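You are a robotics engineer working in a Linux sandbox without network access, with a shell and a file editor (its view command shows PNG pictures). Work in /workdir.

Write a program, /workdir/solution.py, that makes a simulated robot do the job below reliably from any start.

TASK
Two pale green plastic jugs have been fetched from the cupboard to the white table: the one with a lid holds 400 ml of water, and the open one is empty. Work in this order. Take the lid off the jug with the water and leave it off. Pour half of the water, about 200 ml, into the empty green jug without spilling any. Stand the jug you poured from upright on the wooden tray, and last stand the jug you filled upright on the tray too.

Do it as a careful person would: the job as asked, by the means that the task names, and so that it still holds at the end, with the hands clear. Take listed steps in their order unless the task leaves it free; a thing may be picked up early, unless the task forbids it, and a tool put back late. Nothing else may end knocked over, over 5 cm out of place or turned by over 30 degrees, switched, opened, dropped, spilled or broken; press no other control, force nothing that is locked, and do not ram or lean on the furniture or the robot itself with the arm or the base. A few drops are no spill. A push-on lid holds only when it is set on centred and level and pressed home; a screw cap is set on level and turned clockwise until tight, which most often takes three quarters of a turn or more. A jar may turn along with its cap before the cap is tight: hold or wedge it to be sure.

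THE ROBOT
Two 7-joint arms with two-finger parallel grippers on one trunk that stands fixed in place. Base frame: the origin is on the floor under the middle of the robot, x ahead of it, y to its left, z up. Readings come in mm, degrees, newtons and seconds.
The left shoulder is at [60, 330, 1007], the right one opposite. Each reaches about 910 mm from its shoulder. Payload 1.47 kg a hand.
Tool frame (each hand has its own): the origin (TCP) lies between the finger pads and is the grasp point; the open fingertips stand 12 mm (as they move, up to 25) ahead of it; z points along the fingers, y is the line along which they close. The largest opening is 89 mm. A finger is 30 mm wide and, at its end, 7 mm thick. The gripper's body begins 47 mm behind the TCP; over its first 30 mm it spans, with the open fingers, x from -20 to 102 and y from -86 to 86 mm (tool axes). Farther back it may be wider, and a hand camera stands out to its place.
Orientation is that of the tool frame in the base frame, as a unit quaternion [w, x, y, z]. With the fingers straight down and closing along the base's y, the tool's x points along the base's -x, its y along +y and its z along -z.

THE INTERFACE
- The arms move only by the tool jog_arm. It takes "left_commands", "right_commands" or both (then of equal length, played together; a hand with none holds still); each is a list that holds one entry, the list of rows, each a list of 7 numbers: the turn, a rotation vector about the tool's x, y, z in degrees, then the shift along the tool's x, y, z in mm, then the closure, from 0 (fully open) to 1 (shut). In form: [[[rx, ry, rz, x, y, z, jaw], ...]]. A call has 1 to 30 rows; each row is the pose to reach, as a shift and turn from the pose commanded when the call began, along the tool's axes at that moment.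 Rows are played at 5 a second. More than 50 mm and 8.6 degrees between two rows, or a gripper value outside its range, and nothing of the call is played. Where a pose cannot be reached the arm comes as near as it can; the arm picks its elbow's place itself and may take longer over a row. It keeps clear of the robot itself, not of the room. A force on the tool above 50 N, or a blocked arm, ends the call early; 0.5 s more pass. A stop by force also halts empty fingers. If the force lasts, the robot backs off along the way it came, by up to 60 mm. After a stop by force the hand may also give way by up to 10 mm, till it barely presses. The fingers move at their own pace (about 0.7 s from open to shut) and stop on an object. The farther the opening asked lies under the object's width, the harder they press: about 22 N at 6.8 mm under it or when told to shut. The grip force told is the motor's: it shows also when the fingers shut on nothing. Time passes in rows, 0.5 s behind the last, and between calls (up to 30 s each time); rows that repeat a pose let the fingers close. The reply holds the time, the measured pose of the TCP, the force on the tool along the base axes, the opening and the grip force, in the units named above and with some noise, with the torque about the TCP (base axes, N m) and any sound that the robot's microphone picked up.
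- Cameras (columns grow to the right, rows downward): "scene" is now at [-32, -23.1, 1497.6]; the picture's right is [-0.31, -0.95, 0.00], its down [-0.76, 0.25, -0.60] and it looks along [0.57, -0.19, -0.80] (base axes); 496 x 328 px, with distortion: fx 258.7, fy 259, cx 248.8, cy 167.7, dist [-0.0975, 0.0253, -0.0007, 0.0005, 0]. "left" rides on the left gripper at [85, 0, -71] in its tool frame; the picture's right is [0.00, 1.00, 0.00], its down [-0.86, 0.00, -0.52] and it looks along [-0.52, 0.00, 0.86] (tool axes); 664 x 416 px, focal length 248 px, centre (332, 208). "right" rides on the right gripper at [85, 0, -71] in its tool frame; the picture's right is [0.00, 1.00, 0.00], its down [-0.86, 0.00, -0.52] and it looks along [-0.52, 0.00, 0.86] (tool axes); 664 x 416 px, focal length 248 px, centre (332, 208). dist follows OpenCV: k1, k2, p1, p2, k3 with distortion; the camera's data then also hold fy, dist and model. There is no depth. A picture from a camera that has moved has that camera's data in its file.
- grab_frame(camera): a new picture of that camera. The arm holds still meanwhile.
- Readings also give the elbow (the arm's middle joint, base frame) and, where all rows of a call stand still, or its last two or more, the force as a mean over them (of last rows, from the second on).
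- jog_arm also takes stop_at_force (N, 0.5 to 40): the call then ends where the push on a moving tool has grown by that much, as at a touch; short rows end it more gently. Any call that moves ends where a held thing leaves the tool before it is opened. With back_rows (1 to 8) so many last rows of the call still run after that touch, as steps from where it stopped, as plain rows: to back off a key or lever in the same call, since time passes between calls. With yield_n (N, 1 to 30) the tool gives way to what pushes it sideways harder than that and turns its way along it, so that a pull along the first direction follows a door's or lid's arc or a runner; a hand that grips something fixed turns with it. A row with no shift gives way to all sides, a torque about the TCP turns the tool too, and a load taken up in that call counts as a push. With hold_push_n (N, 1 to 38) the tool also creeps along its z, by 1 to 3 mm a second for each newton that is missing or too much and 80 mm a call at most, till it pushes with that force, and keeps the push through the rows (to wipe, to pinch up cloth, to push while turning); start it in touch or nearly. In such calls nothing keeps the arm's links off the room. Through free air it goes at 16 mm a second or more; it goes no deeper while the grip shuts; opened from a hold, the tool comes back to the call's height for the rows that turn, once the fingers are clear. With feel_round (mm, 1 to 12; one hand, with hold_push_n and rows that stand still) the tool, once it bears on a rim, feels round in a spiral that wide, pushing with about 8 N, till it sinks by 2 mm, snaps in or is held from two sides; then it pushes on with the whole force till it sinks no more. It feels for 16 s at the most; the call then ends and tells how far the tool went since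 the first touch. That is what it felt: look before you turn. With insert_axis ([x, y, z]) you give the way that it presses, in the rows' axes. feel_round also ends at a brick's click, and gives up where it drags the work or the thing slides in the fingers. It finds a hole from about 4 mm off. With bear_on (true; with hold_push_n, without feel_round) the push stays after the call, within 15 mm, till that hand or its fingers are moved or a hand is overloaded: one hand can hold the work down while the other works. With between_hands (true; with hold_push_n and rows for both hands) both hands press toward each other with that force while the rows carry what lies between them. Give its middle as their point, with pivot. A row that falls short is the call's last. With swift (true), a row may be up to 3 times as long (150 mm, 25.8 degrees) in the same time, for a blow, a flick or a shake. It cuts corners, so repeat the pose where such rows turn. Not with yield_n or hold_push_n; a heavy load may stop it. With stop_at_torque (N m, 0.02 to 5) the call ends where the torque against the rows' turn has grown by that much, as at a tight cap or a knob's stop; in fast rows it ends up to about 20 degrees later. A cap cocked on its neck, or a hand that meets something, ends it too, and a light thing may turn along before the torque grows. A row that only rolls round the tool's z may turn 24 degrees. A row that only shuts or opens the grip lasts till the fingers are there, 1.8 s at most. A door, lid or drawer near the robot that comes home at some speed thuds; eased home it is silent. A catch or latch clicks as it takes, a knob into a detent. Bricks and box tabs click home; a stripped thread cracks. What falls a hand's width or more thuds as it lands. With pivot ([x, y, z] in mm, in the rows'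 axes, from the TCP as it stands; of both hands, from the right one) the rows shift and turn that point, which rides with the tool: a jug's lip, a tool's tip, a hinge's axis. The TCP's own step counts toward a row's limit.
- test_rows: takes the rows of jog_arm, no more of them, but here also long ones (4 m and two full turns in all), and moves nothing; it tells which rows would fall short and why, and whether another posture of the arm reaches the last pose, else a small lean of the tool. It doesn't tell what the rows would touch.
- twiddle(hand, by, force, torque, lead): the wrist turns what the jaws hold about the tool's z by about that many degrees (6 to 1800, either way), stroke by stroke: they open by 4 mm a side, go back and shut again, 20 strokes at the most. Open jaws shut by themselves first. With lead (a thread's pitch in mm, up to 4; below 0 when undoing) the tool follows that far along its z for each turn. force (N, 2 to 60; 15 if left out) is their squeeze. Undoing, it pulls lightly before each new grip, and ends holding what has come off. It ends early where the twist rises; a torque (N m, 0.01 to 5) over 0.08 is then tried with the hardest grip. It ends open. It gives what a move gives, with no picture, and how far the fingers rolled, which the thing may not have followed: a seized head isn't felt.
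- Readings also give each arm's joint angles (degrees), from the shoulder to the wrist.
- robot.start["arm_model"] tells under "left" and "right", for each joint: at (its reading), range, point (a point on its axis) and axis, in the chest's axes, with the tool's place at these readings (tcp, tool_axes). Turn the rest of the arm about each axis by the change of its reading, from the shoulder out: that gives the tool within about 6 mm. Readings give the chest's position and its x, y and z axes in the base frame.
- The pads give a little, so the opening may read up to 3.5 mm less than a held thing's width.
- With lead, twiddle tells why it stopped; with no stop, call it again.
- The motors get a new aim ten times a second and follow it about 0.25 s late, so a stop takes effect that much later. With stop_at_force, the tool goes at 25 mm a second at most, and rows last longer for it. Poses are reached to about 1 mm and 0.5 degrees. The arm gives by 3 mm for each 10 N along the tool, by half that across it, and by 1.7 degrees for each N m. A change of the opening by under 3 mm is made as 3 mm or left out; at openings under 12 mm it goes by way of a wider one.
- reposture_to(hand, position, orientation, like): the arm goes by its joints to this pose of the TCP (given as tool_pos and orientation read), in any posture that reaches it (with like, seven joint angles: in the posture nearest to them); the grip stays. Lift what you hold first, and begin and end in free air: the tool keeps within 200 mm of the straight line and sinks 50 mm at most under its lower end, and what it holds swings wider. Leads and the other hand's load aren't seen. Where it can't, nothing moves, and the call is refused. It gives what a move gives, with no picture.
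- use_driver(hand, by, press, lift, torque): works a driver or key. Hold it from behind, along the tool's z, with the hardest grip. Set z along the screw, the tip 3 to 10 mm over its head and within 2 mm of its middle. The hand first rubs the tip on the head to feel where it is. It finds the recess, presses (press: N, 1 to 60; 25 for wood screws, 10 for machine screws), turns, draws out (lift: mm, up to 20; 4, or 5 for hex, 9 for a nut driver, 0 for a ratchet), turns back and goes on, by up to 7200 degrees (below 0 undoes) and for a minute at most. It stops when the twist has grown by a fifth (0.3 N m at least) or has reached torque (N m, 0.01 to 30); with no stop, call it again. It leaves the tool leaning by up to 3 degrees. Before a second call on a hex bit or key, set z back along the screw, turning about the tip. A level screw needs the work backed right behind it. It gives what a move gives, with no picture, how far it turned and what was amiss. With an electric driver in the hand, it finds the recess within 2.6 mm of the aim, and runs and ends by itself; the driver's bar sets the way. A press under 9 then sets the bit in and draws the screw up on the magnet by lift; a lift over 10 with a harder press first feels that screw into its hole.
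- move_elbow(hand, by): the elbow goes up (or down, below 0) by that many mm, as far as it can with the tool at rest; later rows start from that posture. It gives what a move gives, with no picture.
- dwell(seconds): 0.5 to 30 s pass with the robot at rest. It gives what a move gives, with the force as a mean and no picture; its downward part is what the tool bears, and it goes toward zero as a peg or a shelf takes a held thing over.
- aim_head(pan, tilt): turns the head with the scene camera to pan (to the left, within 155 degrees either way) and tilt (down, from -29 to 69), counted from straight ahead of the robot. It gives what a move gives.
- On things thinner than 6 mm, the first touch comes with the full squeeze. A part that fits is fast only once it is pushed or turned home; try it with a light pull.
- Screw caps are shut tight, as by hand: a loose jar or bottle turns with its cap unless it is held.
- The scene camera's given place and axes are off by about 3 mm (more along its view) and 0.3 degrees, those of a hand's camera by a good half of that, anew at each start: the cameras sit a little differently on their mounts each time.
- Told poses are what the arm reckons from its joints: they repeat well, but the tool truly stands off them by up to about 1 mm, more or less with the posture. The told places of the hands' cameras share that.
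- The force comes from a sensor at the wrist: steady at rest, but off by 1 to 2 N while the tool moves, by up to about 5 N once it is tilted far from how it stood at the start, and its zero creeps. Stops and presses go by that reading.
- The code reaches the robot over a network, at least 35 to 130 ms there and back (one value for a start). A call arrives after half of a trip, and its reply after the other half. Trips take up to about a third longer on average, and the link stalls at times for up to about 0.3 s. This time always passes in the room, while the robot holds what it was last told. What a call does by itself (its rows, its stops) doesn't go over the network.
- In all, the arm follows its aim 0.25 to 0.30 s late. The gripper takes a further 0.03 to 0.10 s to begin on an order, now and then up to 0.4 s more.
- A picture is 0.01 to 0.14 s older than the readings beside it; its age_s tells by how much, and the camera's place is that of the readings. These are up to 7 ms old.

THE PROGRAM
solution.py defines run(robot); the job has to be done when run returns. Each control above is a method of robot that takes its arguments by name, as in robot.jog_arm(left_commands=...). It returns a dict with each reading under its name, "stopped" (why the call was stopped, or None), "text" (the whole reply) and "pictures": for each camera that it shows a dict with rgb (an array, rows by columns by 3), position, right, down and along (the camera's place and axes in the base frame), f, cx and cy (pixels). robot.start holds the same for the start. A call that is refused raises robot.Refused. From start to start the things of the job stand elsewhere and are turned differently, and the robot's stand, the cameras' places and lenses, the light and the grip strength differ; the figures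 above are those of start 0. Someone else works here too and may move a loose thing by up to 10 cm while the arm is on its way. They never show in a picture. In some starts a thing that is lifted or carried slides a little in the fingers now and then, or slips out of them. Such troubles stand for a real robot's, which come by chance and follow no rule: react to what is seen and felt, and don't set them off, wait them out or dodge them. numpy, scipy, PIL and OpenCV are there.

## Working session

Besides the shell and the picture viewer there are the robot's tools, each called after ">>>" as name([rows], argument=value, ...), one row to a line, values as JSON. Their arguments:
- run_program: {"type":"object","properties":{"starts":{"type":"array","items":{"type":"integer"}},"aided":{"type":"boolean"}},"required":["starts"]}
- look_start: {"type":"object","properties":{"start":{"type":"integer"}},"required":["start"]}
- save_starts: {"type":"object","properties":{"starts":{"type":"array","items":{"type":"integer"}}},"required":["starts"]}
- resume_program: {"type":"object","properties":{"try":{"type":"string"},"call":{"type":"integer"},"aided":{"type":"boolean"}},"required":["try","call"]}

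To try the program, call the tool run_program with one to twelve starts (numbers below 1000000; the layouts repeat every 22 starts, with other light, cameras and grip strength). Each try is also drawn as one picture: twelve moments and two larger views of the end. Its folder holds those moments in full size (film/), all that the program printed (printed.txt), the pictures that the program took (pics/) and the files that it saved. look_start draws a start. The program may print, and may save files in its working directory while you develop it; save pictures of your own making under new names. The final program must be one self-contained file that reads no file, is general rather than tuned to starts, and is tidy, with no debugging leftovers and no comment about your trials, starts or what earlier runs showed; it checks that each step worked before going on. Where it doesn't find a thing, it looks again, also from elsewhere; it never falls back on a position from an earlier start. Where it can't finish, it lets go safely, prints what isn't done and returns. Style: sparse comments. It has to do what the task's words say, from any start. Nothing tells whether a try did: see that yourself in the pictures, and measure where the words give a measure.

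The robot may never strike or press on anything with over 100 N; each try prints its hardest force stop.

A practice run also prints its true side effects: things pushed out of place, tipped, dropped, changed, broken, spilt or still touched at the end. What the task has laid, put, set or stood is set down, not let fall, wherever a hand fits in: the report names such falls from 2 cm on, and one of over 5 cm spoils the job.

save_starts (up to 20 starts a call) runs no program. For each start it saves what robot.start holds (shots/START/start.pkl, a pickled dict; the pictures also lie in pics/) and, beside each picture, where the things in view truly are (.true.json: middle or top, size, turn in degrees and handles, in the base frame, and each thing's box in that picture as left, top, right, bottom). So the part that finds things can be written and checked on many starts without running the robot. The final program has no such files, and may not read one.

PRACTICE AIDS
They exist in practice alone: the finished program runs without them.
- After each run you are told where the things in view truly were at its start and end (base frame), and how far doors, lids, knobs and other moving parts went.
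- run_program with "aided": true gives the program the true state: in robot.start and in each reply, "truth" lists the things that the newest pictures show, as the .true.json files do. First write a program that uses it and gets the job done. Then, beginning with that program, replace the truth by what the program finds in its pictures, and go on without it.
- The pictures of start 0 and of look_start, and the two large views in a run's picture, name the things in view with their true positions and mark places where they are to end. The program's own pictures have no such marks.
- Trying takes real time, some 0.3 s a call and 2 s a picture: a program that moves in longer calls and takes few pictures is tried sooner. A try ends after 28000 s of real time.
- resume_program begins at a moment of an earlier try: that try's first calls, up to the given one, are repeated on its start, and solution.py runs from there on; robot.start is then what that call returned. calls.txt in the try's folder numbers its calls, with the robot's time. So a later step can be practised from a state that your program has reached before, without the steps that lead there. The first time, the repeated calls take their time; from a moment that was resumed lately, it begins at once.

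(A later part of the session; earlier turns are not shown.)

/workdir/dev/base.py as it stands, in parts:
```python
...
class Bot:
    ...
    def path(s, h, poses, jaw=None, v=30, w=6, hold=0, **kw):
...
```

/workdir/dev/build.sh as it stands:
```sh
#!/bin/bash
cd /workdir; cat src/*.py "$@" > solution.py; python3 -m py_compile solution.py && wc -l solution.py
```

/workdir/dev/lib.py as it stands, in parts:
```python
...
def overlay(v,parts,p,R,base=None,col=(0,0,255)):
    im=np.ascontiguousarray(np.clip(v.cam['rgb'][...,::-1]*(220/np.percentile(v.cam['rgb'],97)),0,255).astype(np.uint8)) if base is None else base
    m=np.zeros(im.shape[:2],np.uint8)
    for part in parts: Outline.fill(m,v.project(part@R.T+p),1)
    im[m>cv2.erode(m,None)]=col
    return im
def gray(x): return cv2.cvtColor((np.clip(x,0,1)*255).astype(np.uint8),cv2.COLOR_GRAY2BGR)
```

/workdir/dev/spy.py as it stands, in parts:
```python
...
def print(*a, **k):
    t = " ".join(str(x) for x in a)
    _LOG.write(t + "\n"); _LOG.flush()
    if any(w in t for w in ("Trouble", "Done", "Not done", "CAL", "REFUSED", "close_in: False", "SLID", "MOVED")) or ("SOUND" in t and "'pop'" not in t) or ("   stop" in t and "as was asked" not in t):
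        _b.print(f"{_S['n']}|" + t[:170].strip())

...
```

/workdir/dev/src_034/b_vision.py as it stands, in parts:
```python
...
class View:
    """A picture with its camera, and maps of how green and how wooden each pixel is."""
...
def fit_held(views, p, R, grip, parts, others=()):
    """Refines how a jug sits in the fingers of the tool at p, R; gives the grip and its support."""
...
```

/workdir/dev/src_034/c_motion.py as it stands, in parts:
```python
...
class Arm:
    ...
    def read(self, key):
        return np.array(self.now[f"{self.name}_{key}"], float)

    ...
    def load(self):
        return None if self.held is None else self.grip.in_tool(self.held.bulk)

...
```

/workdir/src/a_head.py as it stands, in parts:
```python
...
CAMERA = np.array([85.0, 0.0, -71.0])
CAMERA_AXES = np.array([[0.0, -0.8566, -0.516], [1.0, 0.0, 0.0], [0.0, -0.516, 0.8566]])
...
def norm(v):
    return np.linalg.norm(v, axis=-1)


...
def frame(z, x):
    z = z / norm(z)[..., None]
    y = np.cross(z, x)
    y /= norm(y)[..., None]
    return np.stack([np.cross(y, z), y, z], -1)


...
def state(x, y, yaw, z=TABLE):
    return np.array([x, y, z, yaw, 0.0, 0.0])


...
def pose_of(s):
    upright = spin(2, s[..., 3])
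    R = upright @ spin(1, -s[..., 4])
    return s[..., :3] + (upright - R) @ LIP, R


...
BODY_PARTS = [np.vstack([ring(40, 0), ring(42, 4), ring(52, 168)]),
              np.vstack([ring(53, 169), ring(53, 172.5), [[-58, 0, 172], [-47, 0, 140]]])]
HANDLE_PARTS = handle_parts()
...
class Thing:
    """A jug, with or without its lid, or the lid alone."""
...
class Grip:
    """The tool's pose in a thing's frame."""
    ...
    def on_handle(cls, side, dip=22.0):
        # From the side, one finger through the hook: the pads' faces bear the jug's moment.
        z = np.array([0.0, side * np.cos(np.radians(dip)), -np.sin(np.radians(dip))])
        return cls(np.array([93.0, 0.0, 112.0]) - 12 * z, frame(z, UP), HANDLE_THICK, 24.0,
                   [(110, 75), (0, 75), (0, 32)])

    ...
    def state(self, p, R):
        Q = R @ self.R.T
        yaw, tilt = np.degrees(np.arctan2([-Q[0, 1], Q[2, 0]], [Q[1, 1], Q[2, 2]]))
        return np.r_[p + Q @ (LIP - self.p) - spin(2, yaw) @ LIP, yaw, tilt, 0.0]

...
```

>>> run_program(starts=[82,85,84,88,89,90,91,92,93,94], aided=true)

```text
start 82: the program ran to its end; ended at 433 s after 245 calls; force stops 0; side effects: none; picture: runs/036_start82/film.png
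truly, at the start (base frame, mm): jug middle [540.0, -248.0, 797.0], turned 131.0 degrees; jug middle [573.0, 32.0, 797.0], turned -91.0 degrees; tray top [820.0, -76.0, 719.0], turned -90.0 degrees; jug lid middle [525.0, -261.0, 882.0], turned 131.0 degrees
truly, at the end (base frame, mm): jug middle [805.0, 23.0, 806.0], turned 118.0 degrees; jug middle [798.0, -183.0, 806.0], turned -66.0 degrees; tray top [820.0, -76.0, 719.0], turned -90.0 degrees
53|MOVED fake [-28.7  27.8]
63|MOVED empty jug by [ 29.  -27.5] True err [-2.2  3.3 -0.5] yaw 1 tilt 0
95|CAL get_clear 1.16 -> 1.50 by [ 57.8  -9.6  35.6  24.7 -54.    0. ]
108|Trouble: the jug slid to the fingertips and has to be taken anew
114|MOVED full jug by [-15.5  19.5] True err [-1.7  3.  -0.5] yaw 0 tilt 0
178|MOVED tray by [-45.   -0.5] err [-1.   1.5] 0
215|CAL filled jug holds 182; poured 201; water 406; lag 1.9
245|Done.

start 85: the program ran to its end; ended at 460 s after 262 calls; force stops 0; side effects: none; picture: runs/036_start85/film.png
truly, at the start (base frame, mm): jug middle [499.0, -229.0, 797.0], turned -12.0 degrees; jug middle [513.0, 15.0, 797.0], turned 180.0 degrees; tray top [770.0, -75.0, 719.0], turned -90.0 degrees; jug lid middle [503.0, -210.0, 882.0], turned -12.0 degrees
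truly, at the end (base frame, mm): jug middle [752.0, -168.0, 806.0], turned -107.0 degrees; jug middle [760.0, 20.0, 806.0], turned -165.0 degrees; tray top [770.0, -75.0, 719.0], turned -90.0 degrees
88|MOVED fake [-26.5 -30. ]
100|MOVED empty jug by [27.  26.5] True err [ 1.2  1.  -0.5] yaw -0 tilt 0
130|CAL get_clear 1.08 -> 1.33 by [-25.5 -39.7  55.9 -19.8 -54.    0. ]
143|Trouble: the jug slid to the fingertips and has to be taken anew
198|MOVED tray by [-46. -13.] err [-1.  -5.5] -0
236|CAL filled jug holds 188; poured 204; water 397; lag 1.7
262|Done.

start 84: the program ran to its end; ended at 478 s after 264 calls; force stops 0; side effects: none; picture: runs/036_start84/film.png
truly, at the start (base frame, mm): jug middle [520.0, -341.0, 797.0], turned -30.0 degrees; jug middle [530.0, -94.0, 797.0], turned -9.0 degrees; tray top [770.0, -174.0, 719.0], turned -90.0 degrees; jug lid middle [530.0, -324.0, 882.0], turned -30.0 degrees
truly, at the end (base frame, mm): jug middle [763.0, -80.0, 806.0], turned -88.0 degrees; jug middle [750.0, -279.0, 806.0], turned -44.0 degrees; tray top [770.0, -174.0, 719.0], turned -90.0 degrees
67|MOVED fake [-40.   -1.2]
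80|MOVED empty jug by [41. -3.] True err [-0.4 -2.  -0.5] yaw 0 tilt 0
95|[95 165s] check_grip: SLID [ 93.  -11.6 131. ] fit [ 0.  -3.5  8. ] [0. 0. 0.] sup 0.81 [457.3 -40.7 744.  152.6  54.    0. ] err [-3.2 -2.1  1. ] yaw 2 tilt 53
108|[108 192s] check_grip: SLID [ 93.  -11.6 131. ] fit [0. 0. 0.] [0. 0. 0.] sup 0.80 [464.1 -40.6 748.7 152.6  54.    0. ] err [-3.3 -2.   0.7] yaw 2 tilt 53
110|CAL get_clear 1.09 -> 0.96 by [-29.6  29.1  51.6  -1.3 -54.    0. ]
123|Trouble: the jug slid to the fingertips and has to be taken anew
193|MOVED tray by [-58.   0.] err [-1.  4.] 0
231|CAL filled jug holds 217; poured 206; water 406; lag 3.4
264|Done.

start 88: the program ran to its end; ended at 496 s after 270 calls; force stops 0; side effects: none; picture: runs/036_start88/film.png
truly, at the start (base frame, mm): jug middle [570.0, -325.0, 797.0], turned -30.0 degrees; jug middle [584.0, -99.0, 797.0], turned 176.0 degrees; tray top [820.0, -158.0, 719.0], turned -90.0 degrees; jug lid middle [580.0, -308.0, 882.0], turned -30.0 degrees
truly, at the end (base frame, mm): jug middle [804.0, -249.0, 806.0], turned -124.0 degrees; jug middle [810.0, -65.0, 806.0], turned -149.0 degrees; tray top [820.0, -158.0, 719.0], turned -90.0 degrees
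89|MOVED fake [-38.1  12.3]
101|MOVED empty jug by [ 40.  -10.5] True err [ 0.3  1.3 -0.5] yaw 0 tilt 0
131|CAL get_clear 1.08 -> 1.20 by [-15.8 -51.2  43.7  14.  -54.    0. ]
144|Trouble: the jug slid to the fingertips and has to be taken anew
200|MOVED tray by [-49.   9.] err [0. 1.] 0
236|CAL filled jug holds 191; poured 202; water 397; lag 1.3
270|Done.

start 89: the program ran to its end; ended at 494 s after 266 calls; force stops 0; side effects: none; picture: runs/036_start89/film.png
truly, at the start (base frame, mm): jug middle [494.0, -165.0, 797.0], turned -161.0 degrees; jug middle [465.0, 17.0, 797.0], turned -110.0 degrees; tray top [770.0, -18.0, 719.0], turned -90.0 degrees; jug lid middle [500.0, -183.0, 882.0], turned -161.0 degrees
truly, at the end (base frame, mm): jug middle [754.0, -105.0, 806.0], turned -126.0 degrees; jug middle [750.0, 64.0, 806.0], turned -59.0 degrees; tray top [770.0, -18.0, 719.0], turned -90.0 degrees
89|MOVED fake [-20.9  34.1]
101|MOVED empty jug by [ 22. -41.] True err [-0.2 -2.7 -0.5] yaw 0 tilt 0
131|CAL get_clear 1.10 -> 1.49 by [  7.4 -62.2  66.1 -11.6 -54.    0. ]
144|Trouble: the jug slid to the fingertips and has to be taken anew
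197|MOVED tray by [-47.    2.5] err [ 1. -2.] 0
234|CAL filled jug holds 197; poured 198; water 397; lag 2.2
266|Done.

start 90: the program ran to its end; ended at 434 s after 235 calls; force stops 0; side effects: none; picture: runs/036_start90/film.png
truly, at the start (base frame, mm): jug middle [468.0, -125.0, 797.0], turned -19.0 degrees; jug middle [563.0, 72.0, 797.0], turned 16.0 degrees; tray top [820.0, 23.0, 719.0], turned -90.0 degrees; jug lid middle [474.0, -107.0, 882.0], turned -19.0 degrees
truly, at the end (base frame, mm): jug middle [813.0, -79.0, 806.0], turned -119.0 degrees; jug middle [794.0, 104.0, 806.0], turned -57.0 degrees; tray top [820.0, 23.0, 719.0], turned -90.0 degrees
53|MOVED fake [40.  1.]
66|MOVED empty jug by [-40.  -4.] True err [ 1.  -0.3 -0.5] yaw -1 tilt 0
97|CAL get_clear 0.97 -> 1.32 by [-11.9 -52.2  34.1   8.7 -54.    0. ]
110|Trouble: the jug slid to the fingertips and has to be taken anew
166|MOVED tray by [-51.5 -10.5] err [-2.  -3.5] 0
204|CAL filled jug holds 211; poured 207; water 403; lag 1.9
235|Done.

start 91: the program ran to its end; ended at 483 s after 249 calls; force stops 0; side effects: none; picture: runs/036_start91/film.png
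truly, at the start (base frame, mm): jug middle [475.0, -247.0, 797.0], turned -143.0 degrees; jug middle [544.0, 23.0, 797.0], turned 78.0 degrees; tray top [820.0, -104.0, 719.0], turned -90.0 degrees; jug lid middle [487.0, -262.0, 882.0], turned -143.0 degrees
truly, at the end (base frame, mm): jug middle [808.0, -187.0, 806.0], turned -143.0 degrees; jug middle [831.0, 1.0, 806.0], turned 143.0 degrees; tray top [820.0, -104.0, 719.0], turned -90.0 degrees
68|MOVED fake [-22.3  33.2]
80|MOVED empty jug by [ 16.5 -31. ] True err [-1.6  2.1 -0.5] yaw 2 tilt 0
110|CAL get_clear 1.05 -> 1.50 by [  4.  -78.7  37.2 -20.4 -54.    0. ]
124|Trouble: the jug slid to the fingertips and has to be taken anew
181|MOVED tray by [-48.  -8.] err [-0.5 -2. ] 0
219|CAL filled jug holds 0; poured 202; water 406; lag 2.1
249|Done.

start 92: the program ran to its end; ended at 496 s after 268 calls; force stops 0; side effects: none; picture: runs/036_start92/film.png
truly, at the start (base frame, mm): jug middle [410.0, -217.0, 797.0], turned 85.0 degrees; jug middle [420.0, 29.0, 797.0], turned 74.0 degrees; tray top [676.0, -30.0, 719.0], turned -90.0 degrees; jug lid middle [391.0, -215.0, 882.0], turned 85.0 degrees
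truly, at the end (base frame, mm): jug middle [672.0, -120.0, 806.0], turned -119.0 degrees; jug middle [689.0, 87.0, 806.0], turned 128.0 degrees; tray top [676.0, -30.0, 719.0], turned -90.0 degrees
33|[33 75s] close_in: False l+1 e1.00 c0.90 ['in'] yaw -137 gap 23.7 0.0 F [0.  0.1 0. ]
74|MOVED fake [24.8 31.4]
86|MOVED empty jug by [-18.  -31.5] True err [ 1.8  1.4 -0.5] yaw -2 tilt 0
116|CAL get_clear 1.07 -> 1.50 by [ 61.7 -69.7  55.2   9.6 -54.    0. ]
129|Trouble: the jug slid to the fingertips and has to be taken anew
182|MOVED tray by [-50.   0.] err [ 2. -5.] 0
185|MOVED tray by [-4. 19.] err [-2. 14.] 0
236|CAL filled jug holds 185; poured 202; water 403; lag 1.6
268|Done.

start 93: the program ran to its end; ended at 490 s after 259 calls; force stops 0; side effects: none; picture: runs/036_start93/film.png
truly, at the start (base frame, mm): jug middle [502.0, -187.0, 797.0], turned -142.0 degrees; jug middle [509.0, 11.0, 797.0], turned 114.0 degrees; tray top [827.0, -30.0, 719.0], turned -90.0 degrees; jug lid middle [514.0, -202.0, 882.0], turned -142.0 degrees
truly, at the end (base frame, mm): jug middle [817.0, 76.0, 806.0], turned 28.0 degrees; jug middle [828.0, -138.0, 806.0], turned 43.0 degrees; tray top [827.0, -30.0, 719.0], turned -90.0 degrees
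66|MOVED fake [-38.7 -10. ]
76|MOVED empty jug by [37. 12.] True err [-0.   2.  -0.5] yaw -3 tilt 0
106|[106 198s] check_grip: SLID [ 93.   -3.1 121. ] fit [ 0.  -0.5  4.5] [0.  1.5 0. ] sup 0.86 [ 446.7  -58.9  746.  -126.5   54.     0. ] err [-0.8  4.5  2. ] yaw -2 tilt 5
108|CAL get_clear 1.13 -> 1.12 by [ -0.5 -45.1  31.7  -9.5 -54.    0. ]
123|Trouble: the jug slid to the fingertips and has to be taken anew
168|REFUSED reposture_to it found no way there; nothing moved
180|MOVED tray by [-48.   0.] err [-1.  0.] 0
189|MOVED tray by [-5.5 20. ] err [-6.5 20. ] 3
227|CAL filled jug holds 188; poured 197; water 400; lag 2.2
259|Done.

start 94: the program ran to its end; ended at 467 s after 244 calls; force stops 0; side effects: none; picture: runs/036_start94/film.png
truly, at the start (base frame, mm): jug middle [409.0, -123.0, 797.0], turned 14.0 degrees; jug middle [579.0, -1.0, 797.0], turned 5.0 degrees; tray top [817.0, -30.0, 719.0], turned -90.0 degrees; jug lid middle [404.0, -104.0, 882.0], turned 14.0 degrees
truly, at the end (base frame, mm): jug middle [807.0, -128.0, 806.0], turned -118.0 degrees; jug middle [807.0, 66.0, 806.0], turned -15.0 degrees; tray top [817.0, -30.0, 719.0], turned -90.0 degrees
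68|MOVED fake [ 14.7 -37.2]
80|MOVED empty jug by [-24.  40.] True err [-1.1  0.4 -0.5] yaw 0 tilt 0
110|CAL get_clear 1.06 -> 1.16 by [-45.  -36.7  37.1 -14.9 -54.    0. ]
123|Trouble: the jug slid to the fingertips and has to be taken anew
176|MOVED tray by [-56.   4.] err [-3.   1.5] 0
213|CAL filled jug holds 200; poured 211; water 406; lag 1.7
244|Done.
```

```bash
cd /workdir; awk '/get_clear/{f=1} f{print; n++} n>16{exit}' runs/036_start82/log.txt | cut -c1-330; grep check_grip runs/036_start82/log.txt | cut -c1-200; sed -n 93,116p runs/036_start82/calls.txt | tr '\n' ';'; ls runs/036_start82/film
```

```text
   CAL get_clear 1.16 -> 1.50 by [ 57.8  -9.6  35.6  24.7 -54.    0. ]
   stop 102 jog_arm stopped in row 15 (left hand): the force on the tool changed by as much as was asked; the commanded pose now lies on the row's line, as far along as t [0.5, 0.1, -2.5] [0.0, -0.7, 0.4]
   stop 103 jog_arm stopped in row 5 (left hand): the force on the tool changed by as much as was asked; the commanded pose now lies on the row's line, as far along as th [0.3, 0.1, -2.2] [0.1, -0.4, 0.1]
[106 197s] set_down: 
Trouble: the jug slid to the fingertips and has to be taken anew
   repost 109 right [ 39.7   0.7  -6.1 108.3 -32.3  78.3 125.1] off [ 15.   -0.2 -15.    0.2   0.1  -0.2   0.1]
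[114 208s] locate: full jug True 3v [544.7 177.8  31.5] err [-1.7  3.  -0.5] yaw 0 tilt 0
   MOVED full jug by [-15.5  19.5] True err [-1.7  3.  -0.5] yaw 0 tilt 0
[114 208s] locate_tray: True [814. -74.   0.] err [-6.  2.] 0
[114 208s] locate: empty jug True 3v [ 590.8   35.3 -179.5] err [-1.7  3.1 -0.5] yaw 2 tilt 0
[114 208s] plan_taking: full jug turning False l-1 e0.67 c0.26 ['in', 'to pour', 'pour', 'to stand', 'down', 'out'] yaw 32 turn None
[114 208s] plan_taking: full jug turning True l-1 e0.99 c0.41 ['in', 'to pour', 'pour', 'to stand', 'down', 'out'] yaw -14 turn l+0 e0.99 c0.07 ['in', 'turn', 'out'] yaw 32
[119 222s] locate: empty jug True 2v [ 592.8   32.3 -246. ] err [11.8 18.1 -0.5] yaw -65 tilt 0
[119 222s] locate: full jug True 2v [545.7 175.3  30.5] err [-0.5  0.2 -0.5] yaw -0 tilt 0
[121 226s] locate: full jug True 1v [545.7 174.8  31. ] err [-0.6 -0.1 -0.5] yaw 0 tilt 0
[123 230s] close_in: True l+0 e0.99 c0.07 ['in', 'turn', 'out'] yaw 32 gap 25.6 28.2 F [0.6 0.2 0.5]
   repost 127 left [-9.2  1.4  2.4 91.9 11.  83.3 52.1] off [ 4.3  0.1 -4.3 -0.1  0.1  0.2  0.1]
[63 111s] check_grip: [ 93.    7.1 116. ] fit [ 0.  -4.  -0.5] [ 0. -1.  0.] sup 0.88 [711.8  84.3 790.6   6.3   0.    0. ] err [ 0.2  0.5 -0.9] yaw 0 tilt 0
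[76 126s] check_grip: [ 93.    7.1 116. ] fit [0.  0.5 1. ] [0. 0. 0.] sup 0.91 [736.2  77.7 790.   16.2   0.    0. ] err [ 0.9 -0.8 -0.5] yaw 0 tilt 1
[80 134s] check_grip: [ 93.   14.6 122.5] fit [0.  7.5 6.5] [ 0. -6.  0.] sup 0.72 [670.4  44.3 745.6  11.3  54.1   0. ] err [  8.2 -11.3  -4.1] yaw -6 tilt 54
[93 160s] check_grip: [ 93.   14.6 122.5] fit [0. 0. 0.] [0. 0. 0.] sup 0.70 [666.6  44.1 748.7  11.3  54.    0. ] err [  8.4 -10.5  -4.3] yaw -6 tilt 54
[153 276s] check_grip: [ 93.    8.1 114.5] fit [ 0. -3. -2.] [ 0.  -0.5  0. ] sup 0.91 [708.3 125.  792.1  37.5   0.    0. ] err [-0.2 -1.1  2.6] yaw 0 tilt 0
[157 284s] check_grip: [ 93.    8.1 114.5] fit [0. 1. 0.] [0.  0.5 0. ] sup 0.81 [654.1  77.6 748.7  37.5  54.    0. ] err [-0.9 -2.1  1.7] yaw -1 tilt 53
[178 327s] check_grip: [ 93.    8.1 114.5] fit [0.  0.5 0. ] [0.  0.5 0. ] sup 0.87 [814.   11.  799.   43.6   0.    0. ] err [ 0.1 -1.5  2.5] yaw -0 tilt 1
[190 340s] check_grip: [ 93.    8.1 114.5] fit [0. 1. 0.] [0.  0.5 0. ] sup 0.86 [789.   10.5 799.   29.5   0.    0. ] err [-0.  -0.9  2.5] yaw -0 tilt 1
[231 406s] check_grip: [ 93.  -11.1 116.5] fit [ 0.  -0.5 -2. ] [0.  0.5 0. ] sup 0.81 [ 815.5 -175.5  799.  -156.9    0.     0. ] err [ 1.6 -0.2  0.5] yaw -1 tilt 0
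93 160.5 s grab_frame;94 163.6 s jog_arm;95 169.8 s jog_arm;96 173.5 s jog_arm;97 177.5 s jog_arm;98 179.7 s jog_arm;99 180.9 s jog_arm;100 182.4 s jog_arm;101 187.2 s jog_arm;102 190.8 s jog_arm;103 192.3 s jog_arm;104 193.3 s jog_arm;105 195.5 s jog_arm;106 197.3 s jog_arm;107 200.0 s reposture_to;108 202.5 s reposture_to;109 204.4 s reposture_to;110 206.2 s reposture_to;111 207.7 s reposture_to;112 207.7 s grab_frame;113 207.8 s grab_frame;114 207.9 s grab_frame;115 218.7 s jog_arm;116 220.4 s reposture_to;00_0s.png
01_34s.png
02_72s.png
03_106s.png
04_134s.png
05_170s.png
06_247s.png
07_304s.png
08_334s.png
09_368s.png
10_406s.png
11_433s.png
```

View /workdir/runs/036_start82/film.png

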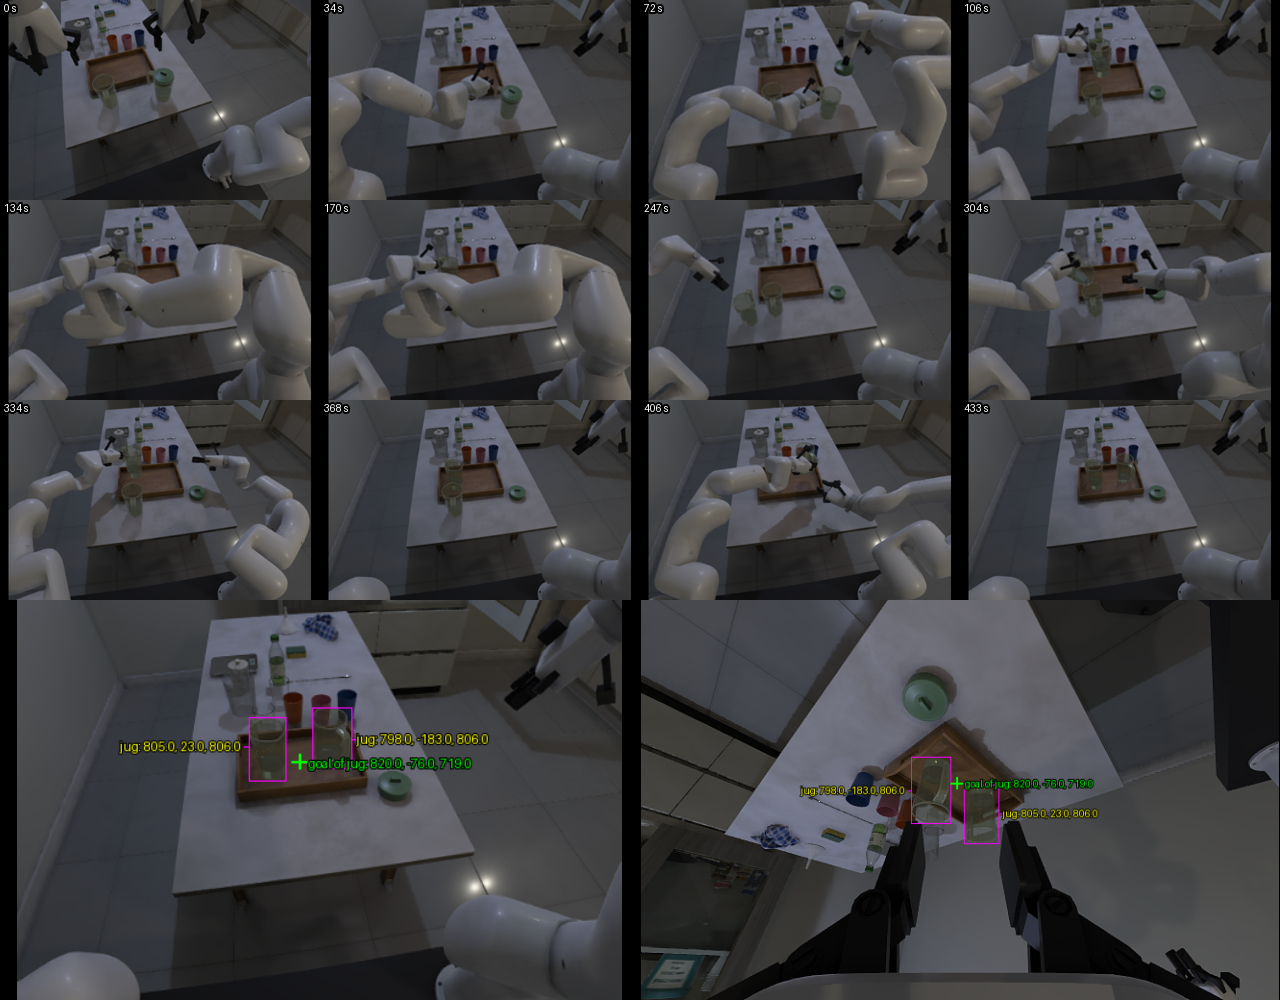

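```bash
cd /workdir; cat > dev/cg.py <<'E'
import re,glob,numpy as np
rows=[]
for f in sorted(glob.glob('runs/029*/log.txt')+glob.glob('runs/03*/log.txt')):
    for l in open(f):
        m=re.search(r'\[(\d+) \d+s\] check_grip: (?:SLID )?\[([^\]]*)\] fit \[([^\]]*)\] \[([^\]]*)\] sup ([\d.]+) \[([^\]]*)\] err \[([^\]]*)\] yaw (\S+) tilt (\S+)',l)
        if m:
            e=np.array(m[7].split(),float); rows.append((np.linalg.norm(e),f[5:-8],l.strip()[:190]))
E=np.array([r[0] for r in rows]); print(len(E),np.percentile(E,[50,90,97,100]))
for r in sorted(rows)[::-1][:16]: print(f"{r[0]:.0f}",r[1],r[2])
E
python3 dev/cg.py
```

```text
289 [ 2.94278779  5.26564465  6.71037553 14.5512886 ]
15 036_start82 [80 134s] check_grip: [ 93.   14.6 122.5] fit [0.  7.5 6.5] [ 0. -6.  0.] sup 0.72 [670.4  44.3 745.6  11.3  54.1   0. ] err [  8.2 -11.3  -4.1] yaw -6 tilt 54
14 036_start82 [93 160s] check_grip: [ 93.   14.6 122.5] fit [0. 0. 0.] [0. 0. 0.] sup 0.70 [666.6  44.1 748.7  11.3  54.    0. ] err [  8.4 -10.5  -4.3] yaw -6 tilt 54
10 030_start48 [111 217s] check_grip: SLID [ 93.   19.1 124. ] fit [ 0.  -0.5 -1. ] [0. 0. 0.] sup 0.69 [ 355.6  -22.1  748.7 -127.1   54.     0. ] err [-9.4 -0.3 -3.3] yaw -3 tilt 54
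9 034_start84 [137 289s] check_grip: SLID [ 93.   23.6 133. ] fit [ 0.  12.   2.5] [0.  6.5 0. ] sup 0.81 [ 380.3  -89.6  784.6 -168.9    0.     0. ] err [-0.8  8.7 -0.9] yaw 0 tilt 5
9 030_start48 [94 188s] check_grip: SLID [ 93.   19.1 124. ] fit [ 0.  0. -2.] [0.  2.5 0. ] sup 0.71 [ 354.6  -23.6  748.7 -127.1   54.     0. ] err [-8.4 -0.8 -2.3] yaw -2 tilt 54
8 032_start69 [102 184s] check_grip: [ 93.   10.6 117.5] fit [ 0.  -0.5  1. ] [0. 7. 0.] sup 0.81 [ 418.4  -76.5  787.3 -133.5    0.     0. ] err [-6.   5.3  2.8] yaw 1 tilt 2
7 030_start51 [112 225s] check_grip: [ 93.   -7.6 113. ] fit [ 0.   0.5 -0.5] [0.  0.5 0. ] sup 0.94 [ 789.     2.   799.  -179.1   -0.     0. ] err [-0.5 -3.3  6.5] yaw -1 tilt 0
7 030_start47 [126 245s] check_grip: SLID [ 93.   -6.1 128. ] fit [0. 0. 0.] [0. 0. 0.] sup 0.88 [ 817.5   11.   799.  -169.1    0.     0. ] err [-3.6  4.3  4.5] yaw -0 tilt 3
7 030_start51 [152 292s] check_grip: [ 93.    6.1 111.5] fit [ 0. -5. -5.] [0. 0. 0.] sup 0.88 [ 763.2 -209.3  804.   104.8    0.     0. ] err [-3.8 -1.4  5.5] yaw 1 tilt 0
7 032_start78 [172 324s] check_grip: [ 93.    7.6 112.5] fit [ 0.  -3.5 -4. ] [0.  0.5 0. ] sup 0.85 [731.2 -84.8 802.9 113.7   0.    0. ] err [1.4 1.1 6.4] yaw 1 tilt 0
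7 034_start86 [136 302s] check_grip: SLID [ 93.   -5.6 127.5] fit [ 0. -1.  0.] [0. 2. 0.] sup 0.83 [ 848.1  -12.2  799.  -160.2   -0.     0. ] err [-2.3  4.1  4.5] yaw -0 tilt 1
6 032_start73 [118 233s] check_grip: [ 93.   -6.1 114.5] fit [0.  0.5 0. ] [ 0.  -0.5  0. ] sup 0.89 [ 801.5    0.7  799.  -156.5    0.     0. ] err [-1.4  3.   5.5] yaw -0 tilt 1
6 036_start91 [80 170s] check_grip: [ 93.   -8.1 114.5] fit [ 0.  3. -2.] [ 0. -2.  0.] sup 0.81 [ 428.   -70.4  792.2 -119.3   -0.     0. ] err [-3.6  3.6  3.7] yaw -0 tilt 1
6 032_start71 [142 260s] check_grip: [ 93.    7.6 115.5] fit [0. 1. 3.] [0. 0. 0.] sup 0.77 [ 817.8 -138.4  796.   129.9    0.     0. ] err [2.3 1.6 5.5] yaw -0 tilt 1
6 032_start77 [175 326s] check_grip: [ 93.   11.6 120.5] fit [0.  0.5 4. ] [0. 2. 0.] sup 0.91 [770.2  29.  794.6  30.   -0.    0. ] err [ 1.1 -3.3 -4.9] yaw 0 tilt 0
6 030_start47 [117 235s] check_grip: SLID [ 93.   -6.1 128. ] fit [0. 1. 3.] [0.  2.5 0. ] sup 0.91 [ 853.6  -11.4  795.7 -160.5   -0.     0. ] err [-2.7  1.   5.2] yaw -0 tilt 1
```

```bash
cd /workdir; cat > dev/cg2.py <<'E'
exec(open('dev/lib.py').read())
import re
def cases(run):
    calls=[l.split() for l in open(run+'/calls.txt') if l[0].isdigit()]
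    grabs=[int(c[0]) for c in calls if c[-1]=='grab_frame']
    pics=[f for f in sorted(glob.glob(run+'/pics/*.png')) if not os.path.basename(f).startswith('000')]
    return calls,grabs,pics
if __name__=='__main__':
    c,g,p=cases(sys.argv[1]); print(len(g),len(p)); print(list(zip(g,[os.path.basename(x) for x in p])))
E
python3 dev/cg2.py runs/036_start82
```

```text
84 84
[(8, '010_left.png'), (9, '011_right.png'), (10, '012_scene.png'), (12, '014_left.png'), (13, '015_right.png'), (14, '016_scene.png'), (19, '023_left.png'), (20, '024_scene.png'), (22, '026_left.png'), (24, '029_left.png'), (29, '035_right.png'), (30, '036_scene.png'), (32, '038_right.png'), (51, '064_left.png'), (52, '065_right.png'), (53, '066_scene.png'), (54, '067_right.png'), (55, '068_scene.png'), (61, '075_left.png'), (62, '076_right.png'), (63, '077_scene.png'), (67, '082_right.png'), (68, '083_scene.png'), (74, '090_left.png'), (75, '091_right.png'), (76, '092_scene.png'), (78, '095_left.png'), (79, '096_right.png'), (80, '097_scene.png'), (87, '106_left.png'), (88, '107_right.png'), (89, '108_scene.png'), (91, '110_left.png'), (92, '111_right.png'), (93, '112_scene.png'), (112, '135_left.png'), (113, '136_right.png'), (114, '137_scene.png'), (118, '142_left.png'), (119, '143_scene.png'), (121, '145_left.png'), (133, '159_left.png'), (134, '160_scene.png'), (136, '162_left.png'), (138, '164_left.png'), (144, '171_right.png'), (145, '172_scene.png'), (151, '178_left.png'), (152, '179_right.png'), (153, '180_scene.png'), (155, '182_left.png'), (156, '183_right.png'), (157, '184_scene.png'), (163, '191_left.png'), (164, '192_right.png'), (165, '193_scene.png'), (169, '197_right.png'), (170, '198_scene.png'), (176, '204_left.png'), (177, '205_right.png'), (178, '206_scene.png'), (181, '209_right.png'),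 (182, '210_scene.png'), (188, '216_left.png'), (189, '217_right.png'), (190, '218_scene.png'), (203, '232_left.png'), (204, '233_right.png'), (205, '234_scene.png'), (206, '235_left.png'), (207, '236_right.png'), (208, '237_scene.png'), (212, '241_left.png'), (213, '242_scene.png'), (215, '244_left.png'), (217, '246_left.png'), (222, '251_right.png'), (223, '252_scene.png'), (229, '258_left.png'), (230, '259_right.png'), (231, '260_scene.png'), (243, '273_left.png'), (244, '274_right.png'), (245, '275_scene.png')]
```

```bash
cd /workdir; cat > dev/cg3.py <<'E'
exec(open('dev/cg2.py').read().split("if __name__")[0])
def tool_from(v): 
    R=v.axes@CAMERA_AXES.T; R=frame(R[:,2],R[:,0]); return v.eye-R@CAMERA,R
def dataset(runs):
    out=[]
    for run in runs:
        _,g,p=cases(run); pic=dict(zip(g,p)); empty=None; arm=None; full=None
        for l in open(run+'/log.txt'):
            m=re.search(r'locate: (empty|full) jug \w+ \dv \[([^\]]*)\]',l)
            if m:
                s=state(*np.array(m[2].split(),float))
                if m[1]=='empty': empty=s
                else: full=s
            m=re.search(r'close_in: True ([lr])([+-])1',l)
            if m: arm=m[1]; grip=Grip.on_handle(1); 
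            if m:
                grip=[x for x in (Grip.on_handle(1),Grip.on_handle(-1)) if np.sign(x.R[1,2])==int(m[2]+'1')][0]
            m=re.search(r'\[(\d+) \d+s\] check_grip: (?:SLID )?\[([^\]]*)\] fit \[([^\]]*)\] \[([^\]]*)\] sup ([\d.]+) \[([^\]]*)\] err \[([^\]]*)\] yaw (\S+) tilt (\S+)',l)
            if m:
                n=int(m[1]); s=np.array(m[6].split(),float); P,Q=pose_of(s); c=P+Q@[19.5,0,86.5]-np.array(m[7].split(),float)
                gp=np.array(m[2].split(),float); d=np.array(m[3].split(),float); t=np.array(m[4].split(),float)
                other=full if np.hypot(*(s[:2]-empty[:2]))>0 and 'CAL filled' in seen else empty
                out.append(dict(run=run,n=n,files=[pic[n-2],pic[n-1],pic[n]],arm=arm,grip=grip,centre=c,other=other,s=s,err=np.array(m[7].split(),float)))
                if norm(gp-grip.p)>0.3 or (norm(t)>2.5 and float(m[5])>0.5):
                    grip=Grip(gp,grip.R@Rotation.from_rotvec(np.radians(t)).as_matrix(),grip.width,grip.opening,grip.stations)
            seen=(seen if 'seen' in dir() and not 'survey' in l else '')+l
    return out
if __name__=='__main__':
    D=[d for d in dataset([sys.argv[1]]) if d['n']==int(sys.argv[2])][0]
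    V=[View(load(f)) for f in D['files']]; p,R=tool_from(V[D['arm']=='r']); parts=HANDLE_PARTS+BODY_PARTS
    g,sup=fit_held(V,p,R,D['grip'],parts,[Thing('e',D['other'])]); print(g.p,D['grip'].p,sup)
    ims=[]
    for v in V:
        im=None
        for gr,col in ((D['grip'],(255,0,0)),(g,(0,0,255))):
            Q=R@gr.R.T; im=overlay(v,parts,p-Q@gr.p,Q,im,col)
        ims.append(np.hstack([cv2.resize(x,(664,416)) for x in (im,gray(v.plastic))]))
    cv2.imwrite('dev/o.png',np.vstack(ims))
E
python3 dev/cg3.py runs/036_start82 80
```

```text
[ 93.   15.1 123.5] [ 93.    7.1 116. ] 0.6839739169092571
```

View /workdir/dev/o.png

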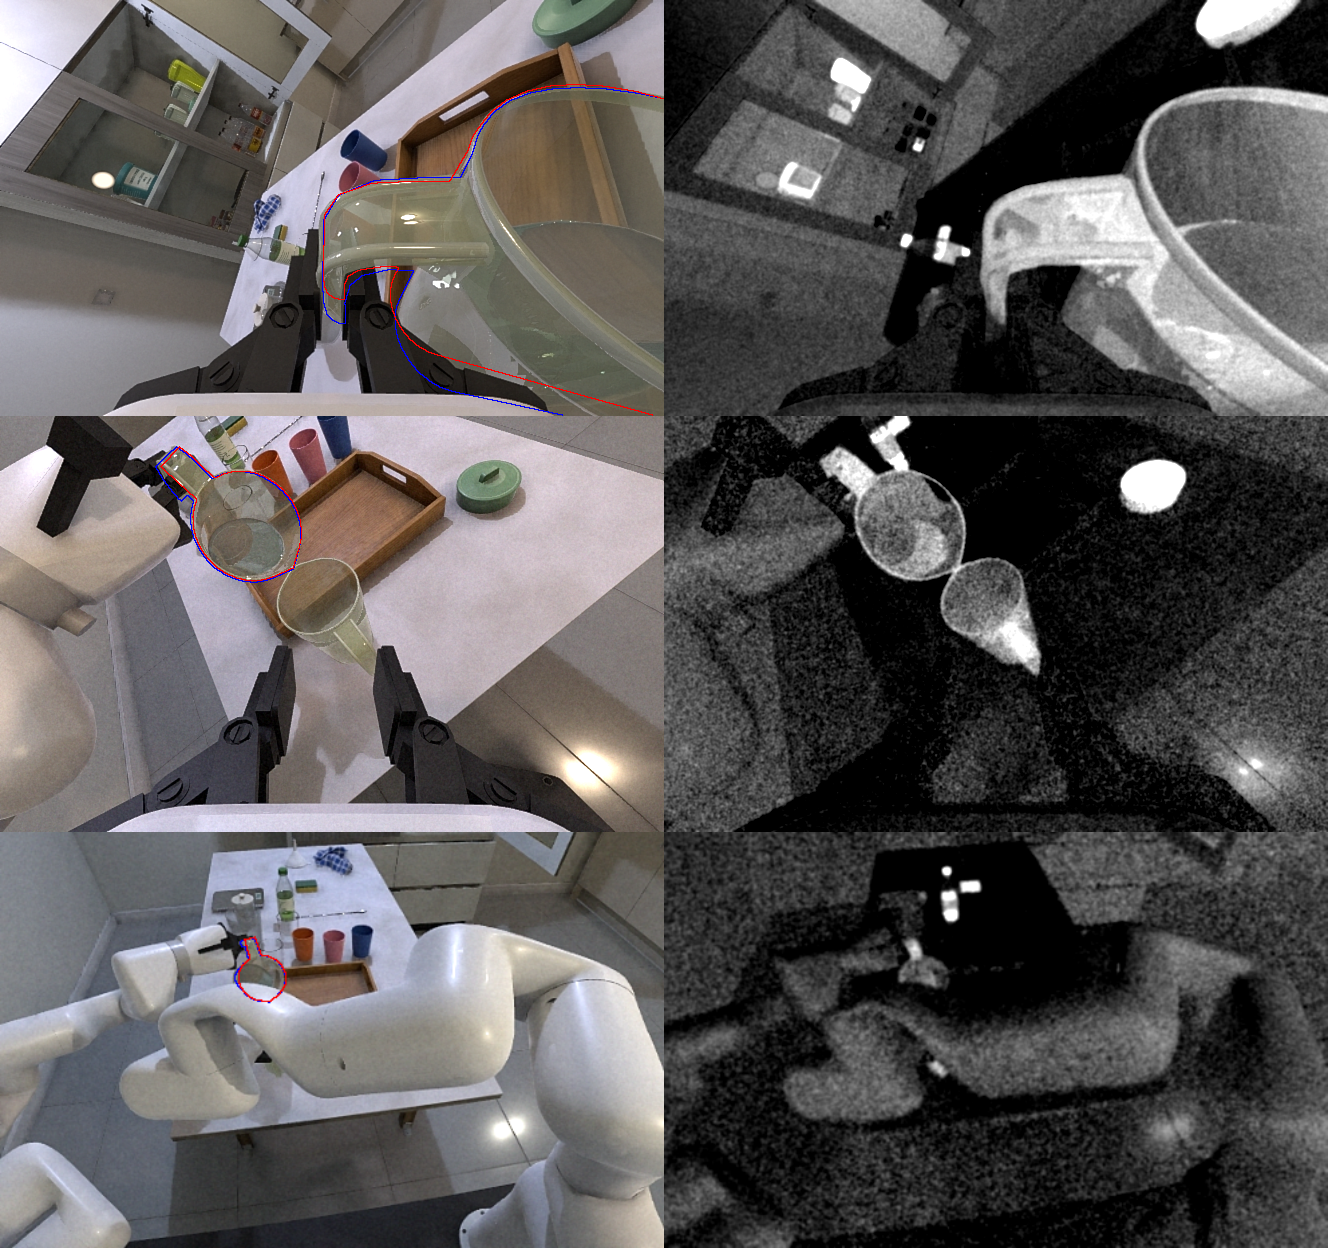

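```bash
cd /workdir; cat > dev/fake2.py <<'E'

def water_in(v, jug): return None
E
dev/build.sh dev/spy.py dev/fake2.py
```

```text
1612 solution.py
```

>>> run_program(starts=[95], aided=true)

```text
start 95: the program ran to its end; ended at 523 s after 283 calls; force stops 0; side effects: none; picture: runs/037_start95/film.png
truly, at the start (base frame, mm): jug middle [510.0, -275.0, 797.0], turned 6.0 degrees; jug middle [513.0, -2.0, 797.0], turned -144.0 degrees; tray top [770.0, -117.0, 719.0], turned -90.0 degrees; jug lid middle [508.0, -256.0, 882.0], turned 6.0 degrees
truly, at the end (base frame, mm): jug middle [764.0, -420.0, 797.0], turned -125.0 degrees; jug middle [483.0, -3.0, 797.0], turned -113.0 degrees; tray top [770.0, -117.0, 719.0], turned -90.0 degrees
128|Trouble: a thing is no longer in sight
165|MOVED empty jug by [-26.5   5.5] True err [-0.2 -2.  -0.5] yaw 2 tilt 0
174|Trouble: a thing is no longer in sight
218|Trouble: a thing is no longer in sight
265|Trouble: a thing is no longer in sight
283|Not done: pour half of the water; stand the jug poured from on the tray; stand the filled jug on the tray.
```

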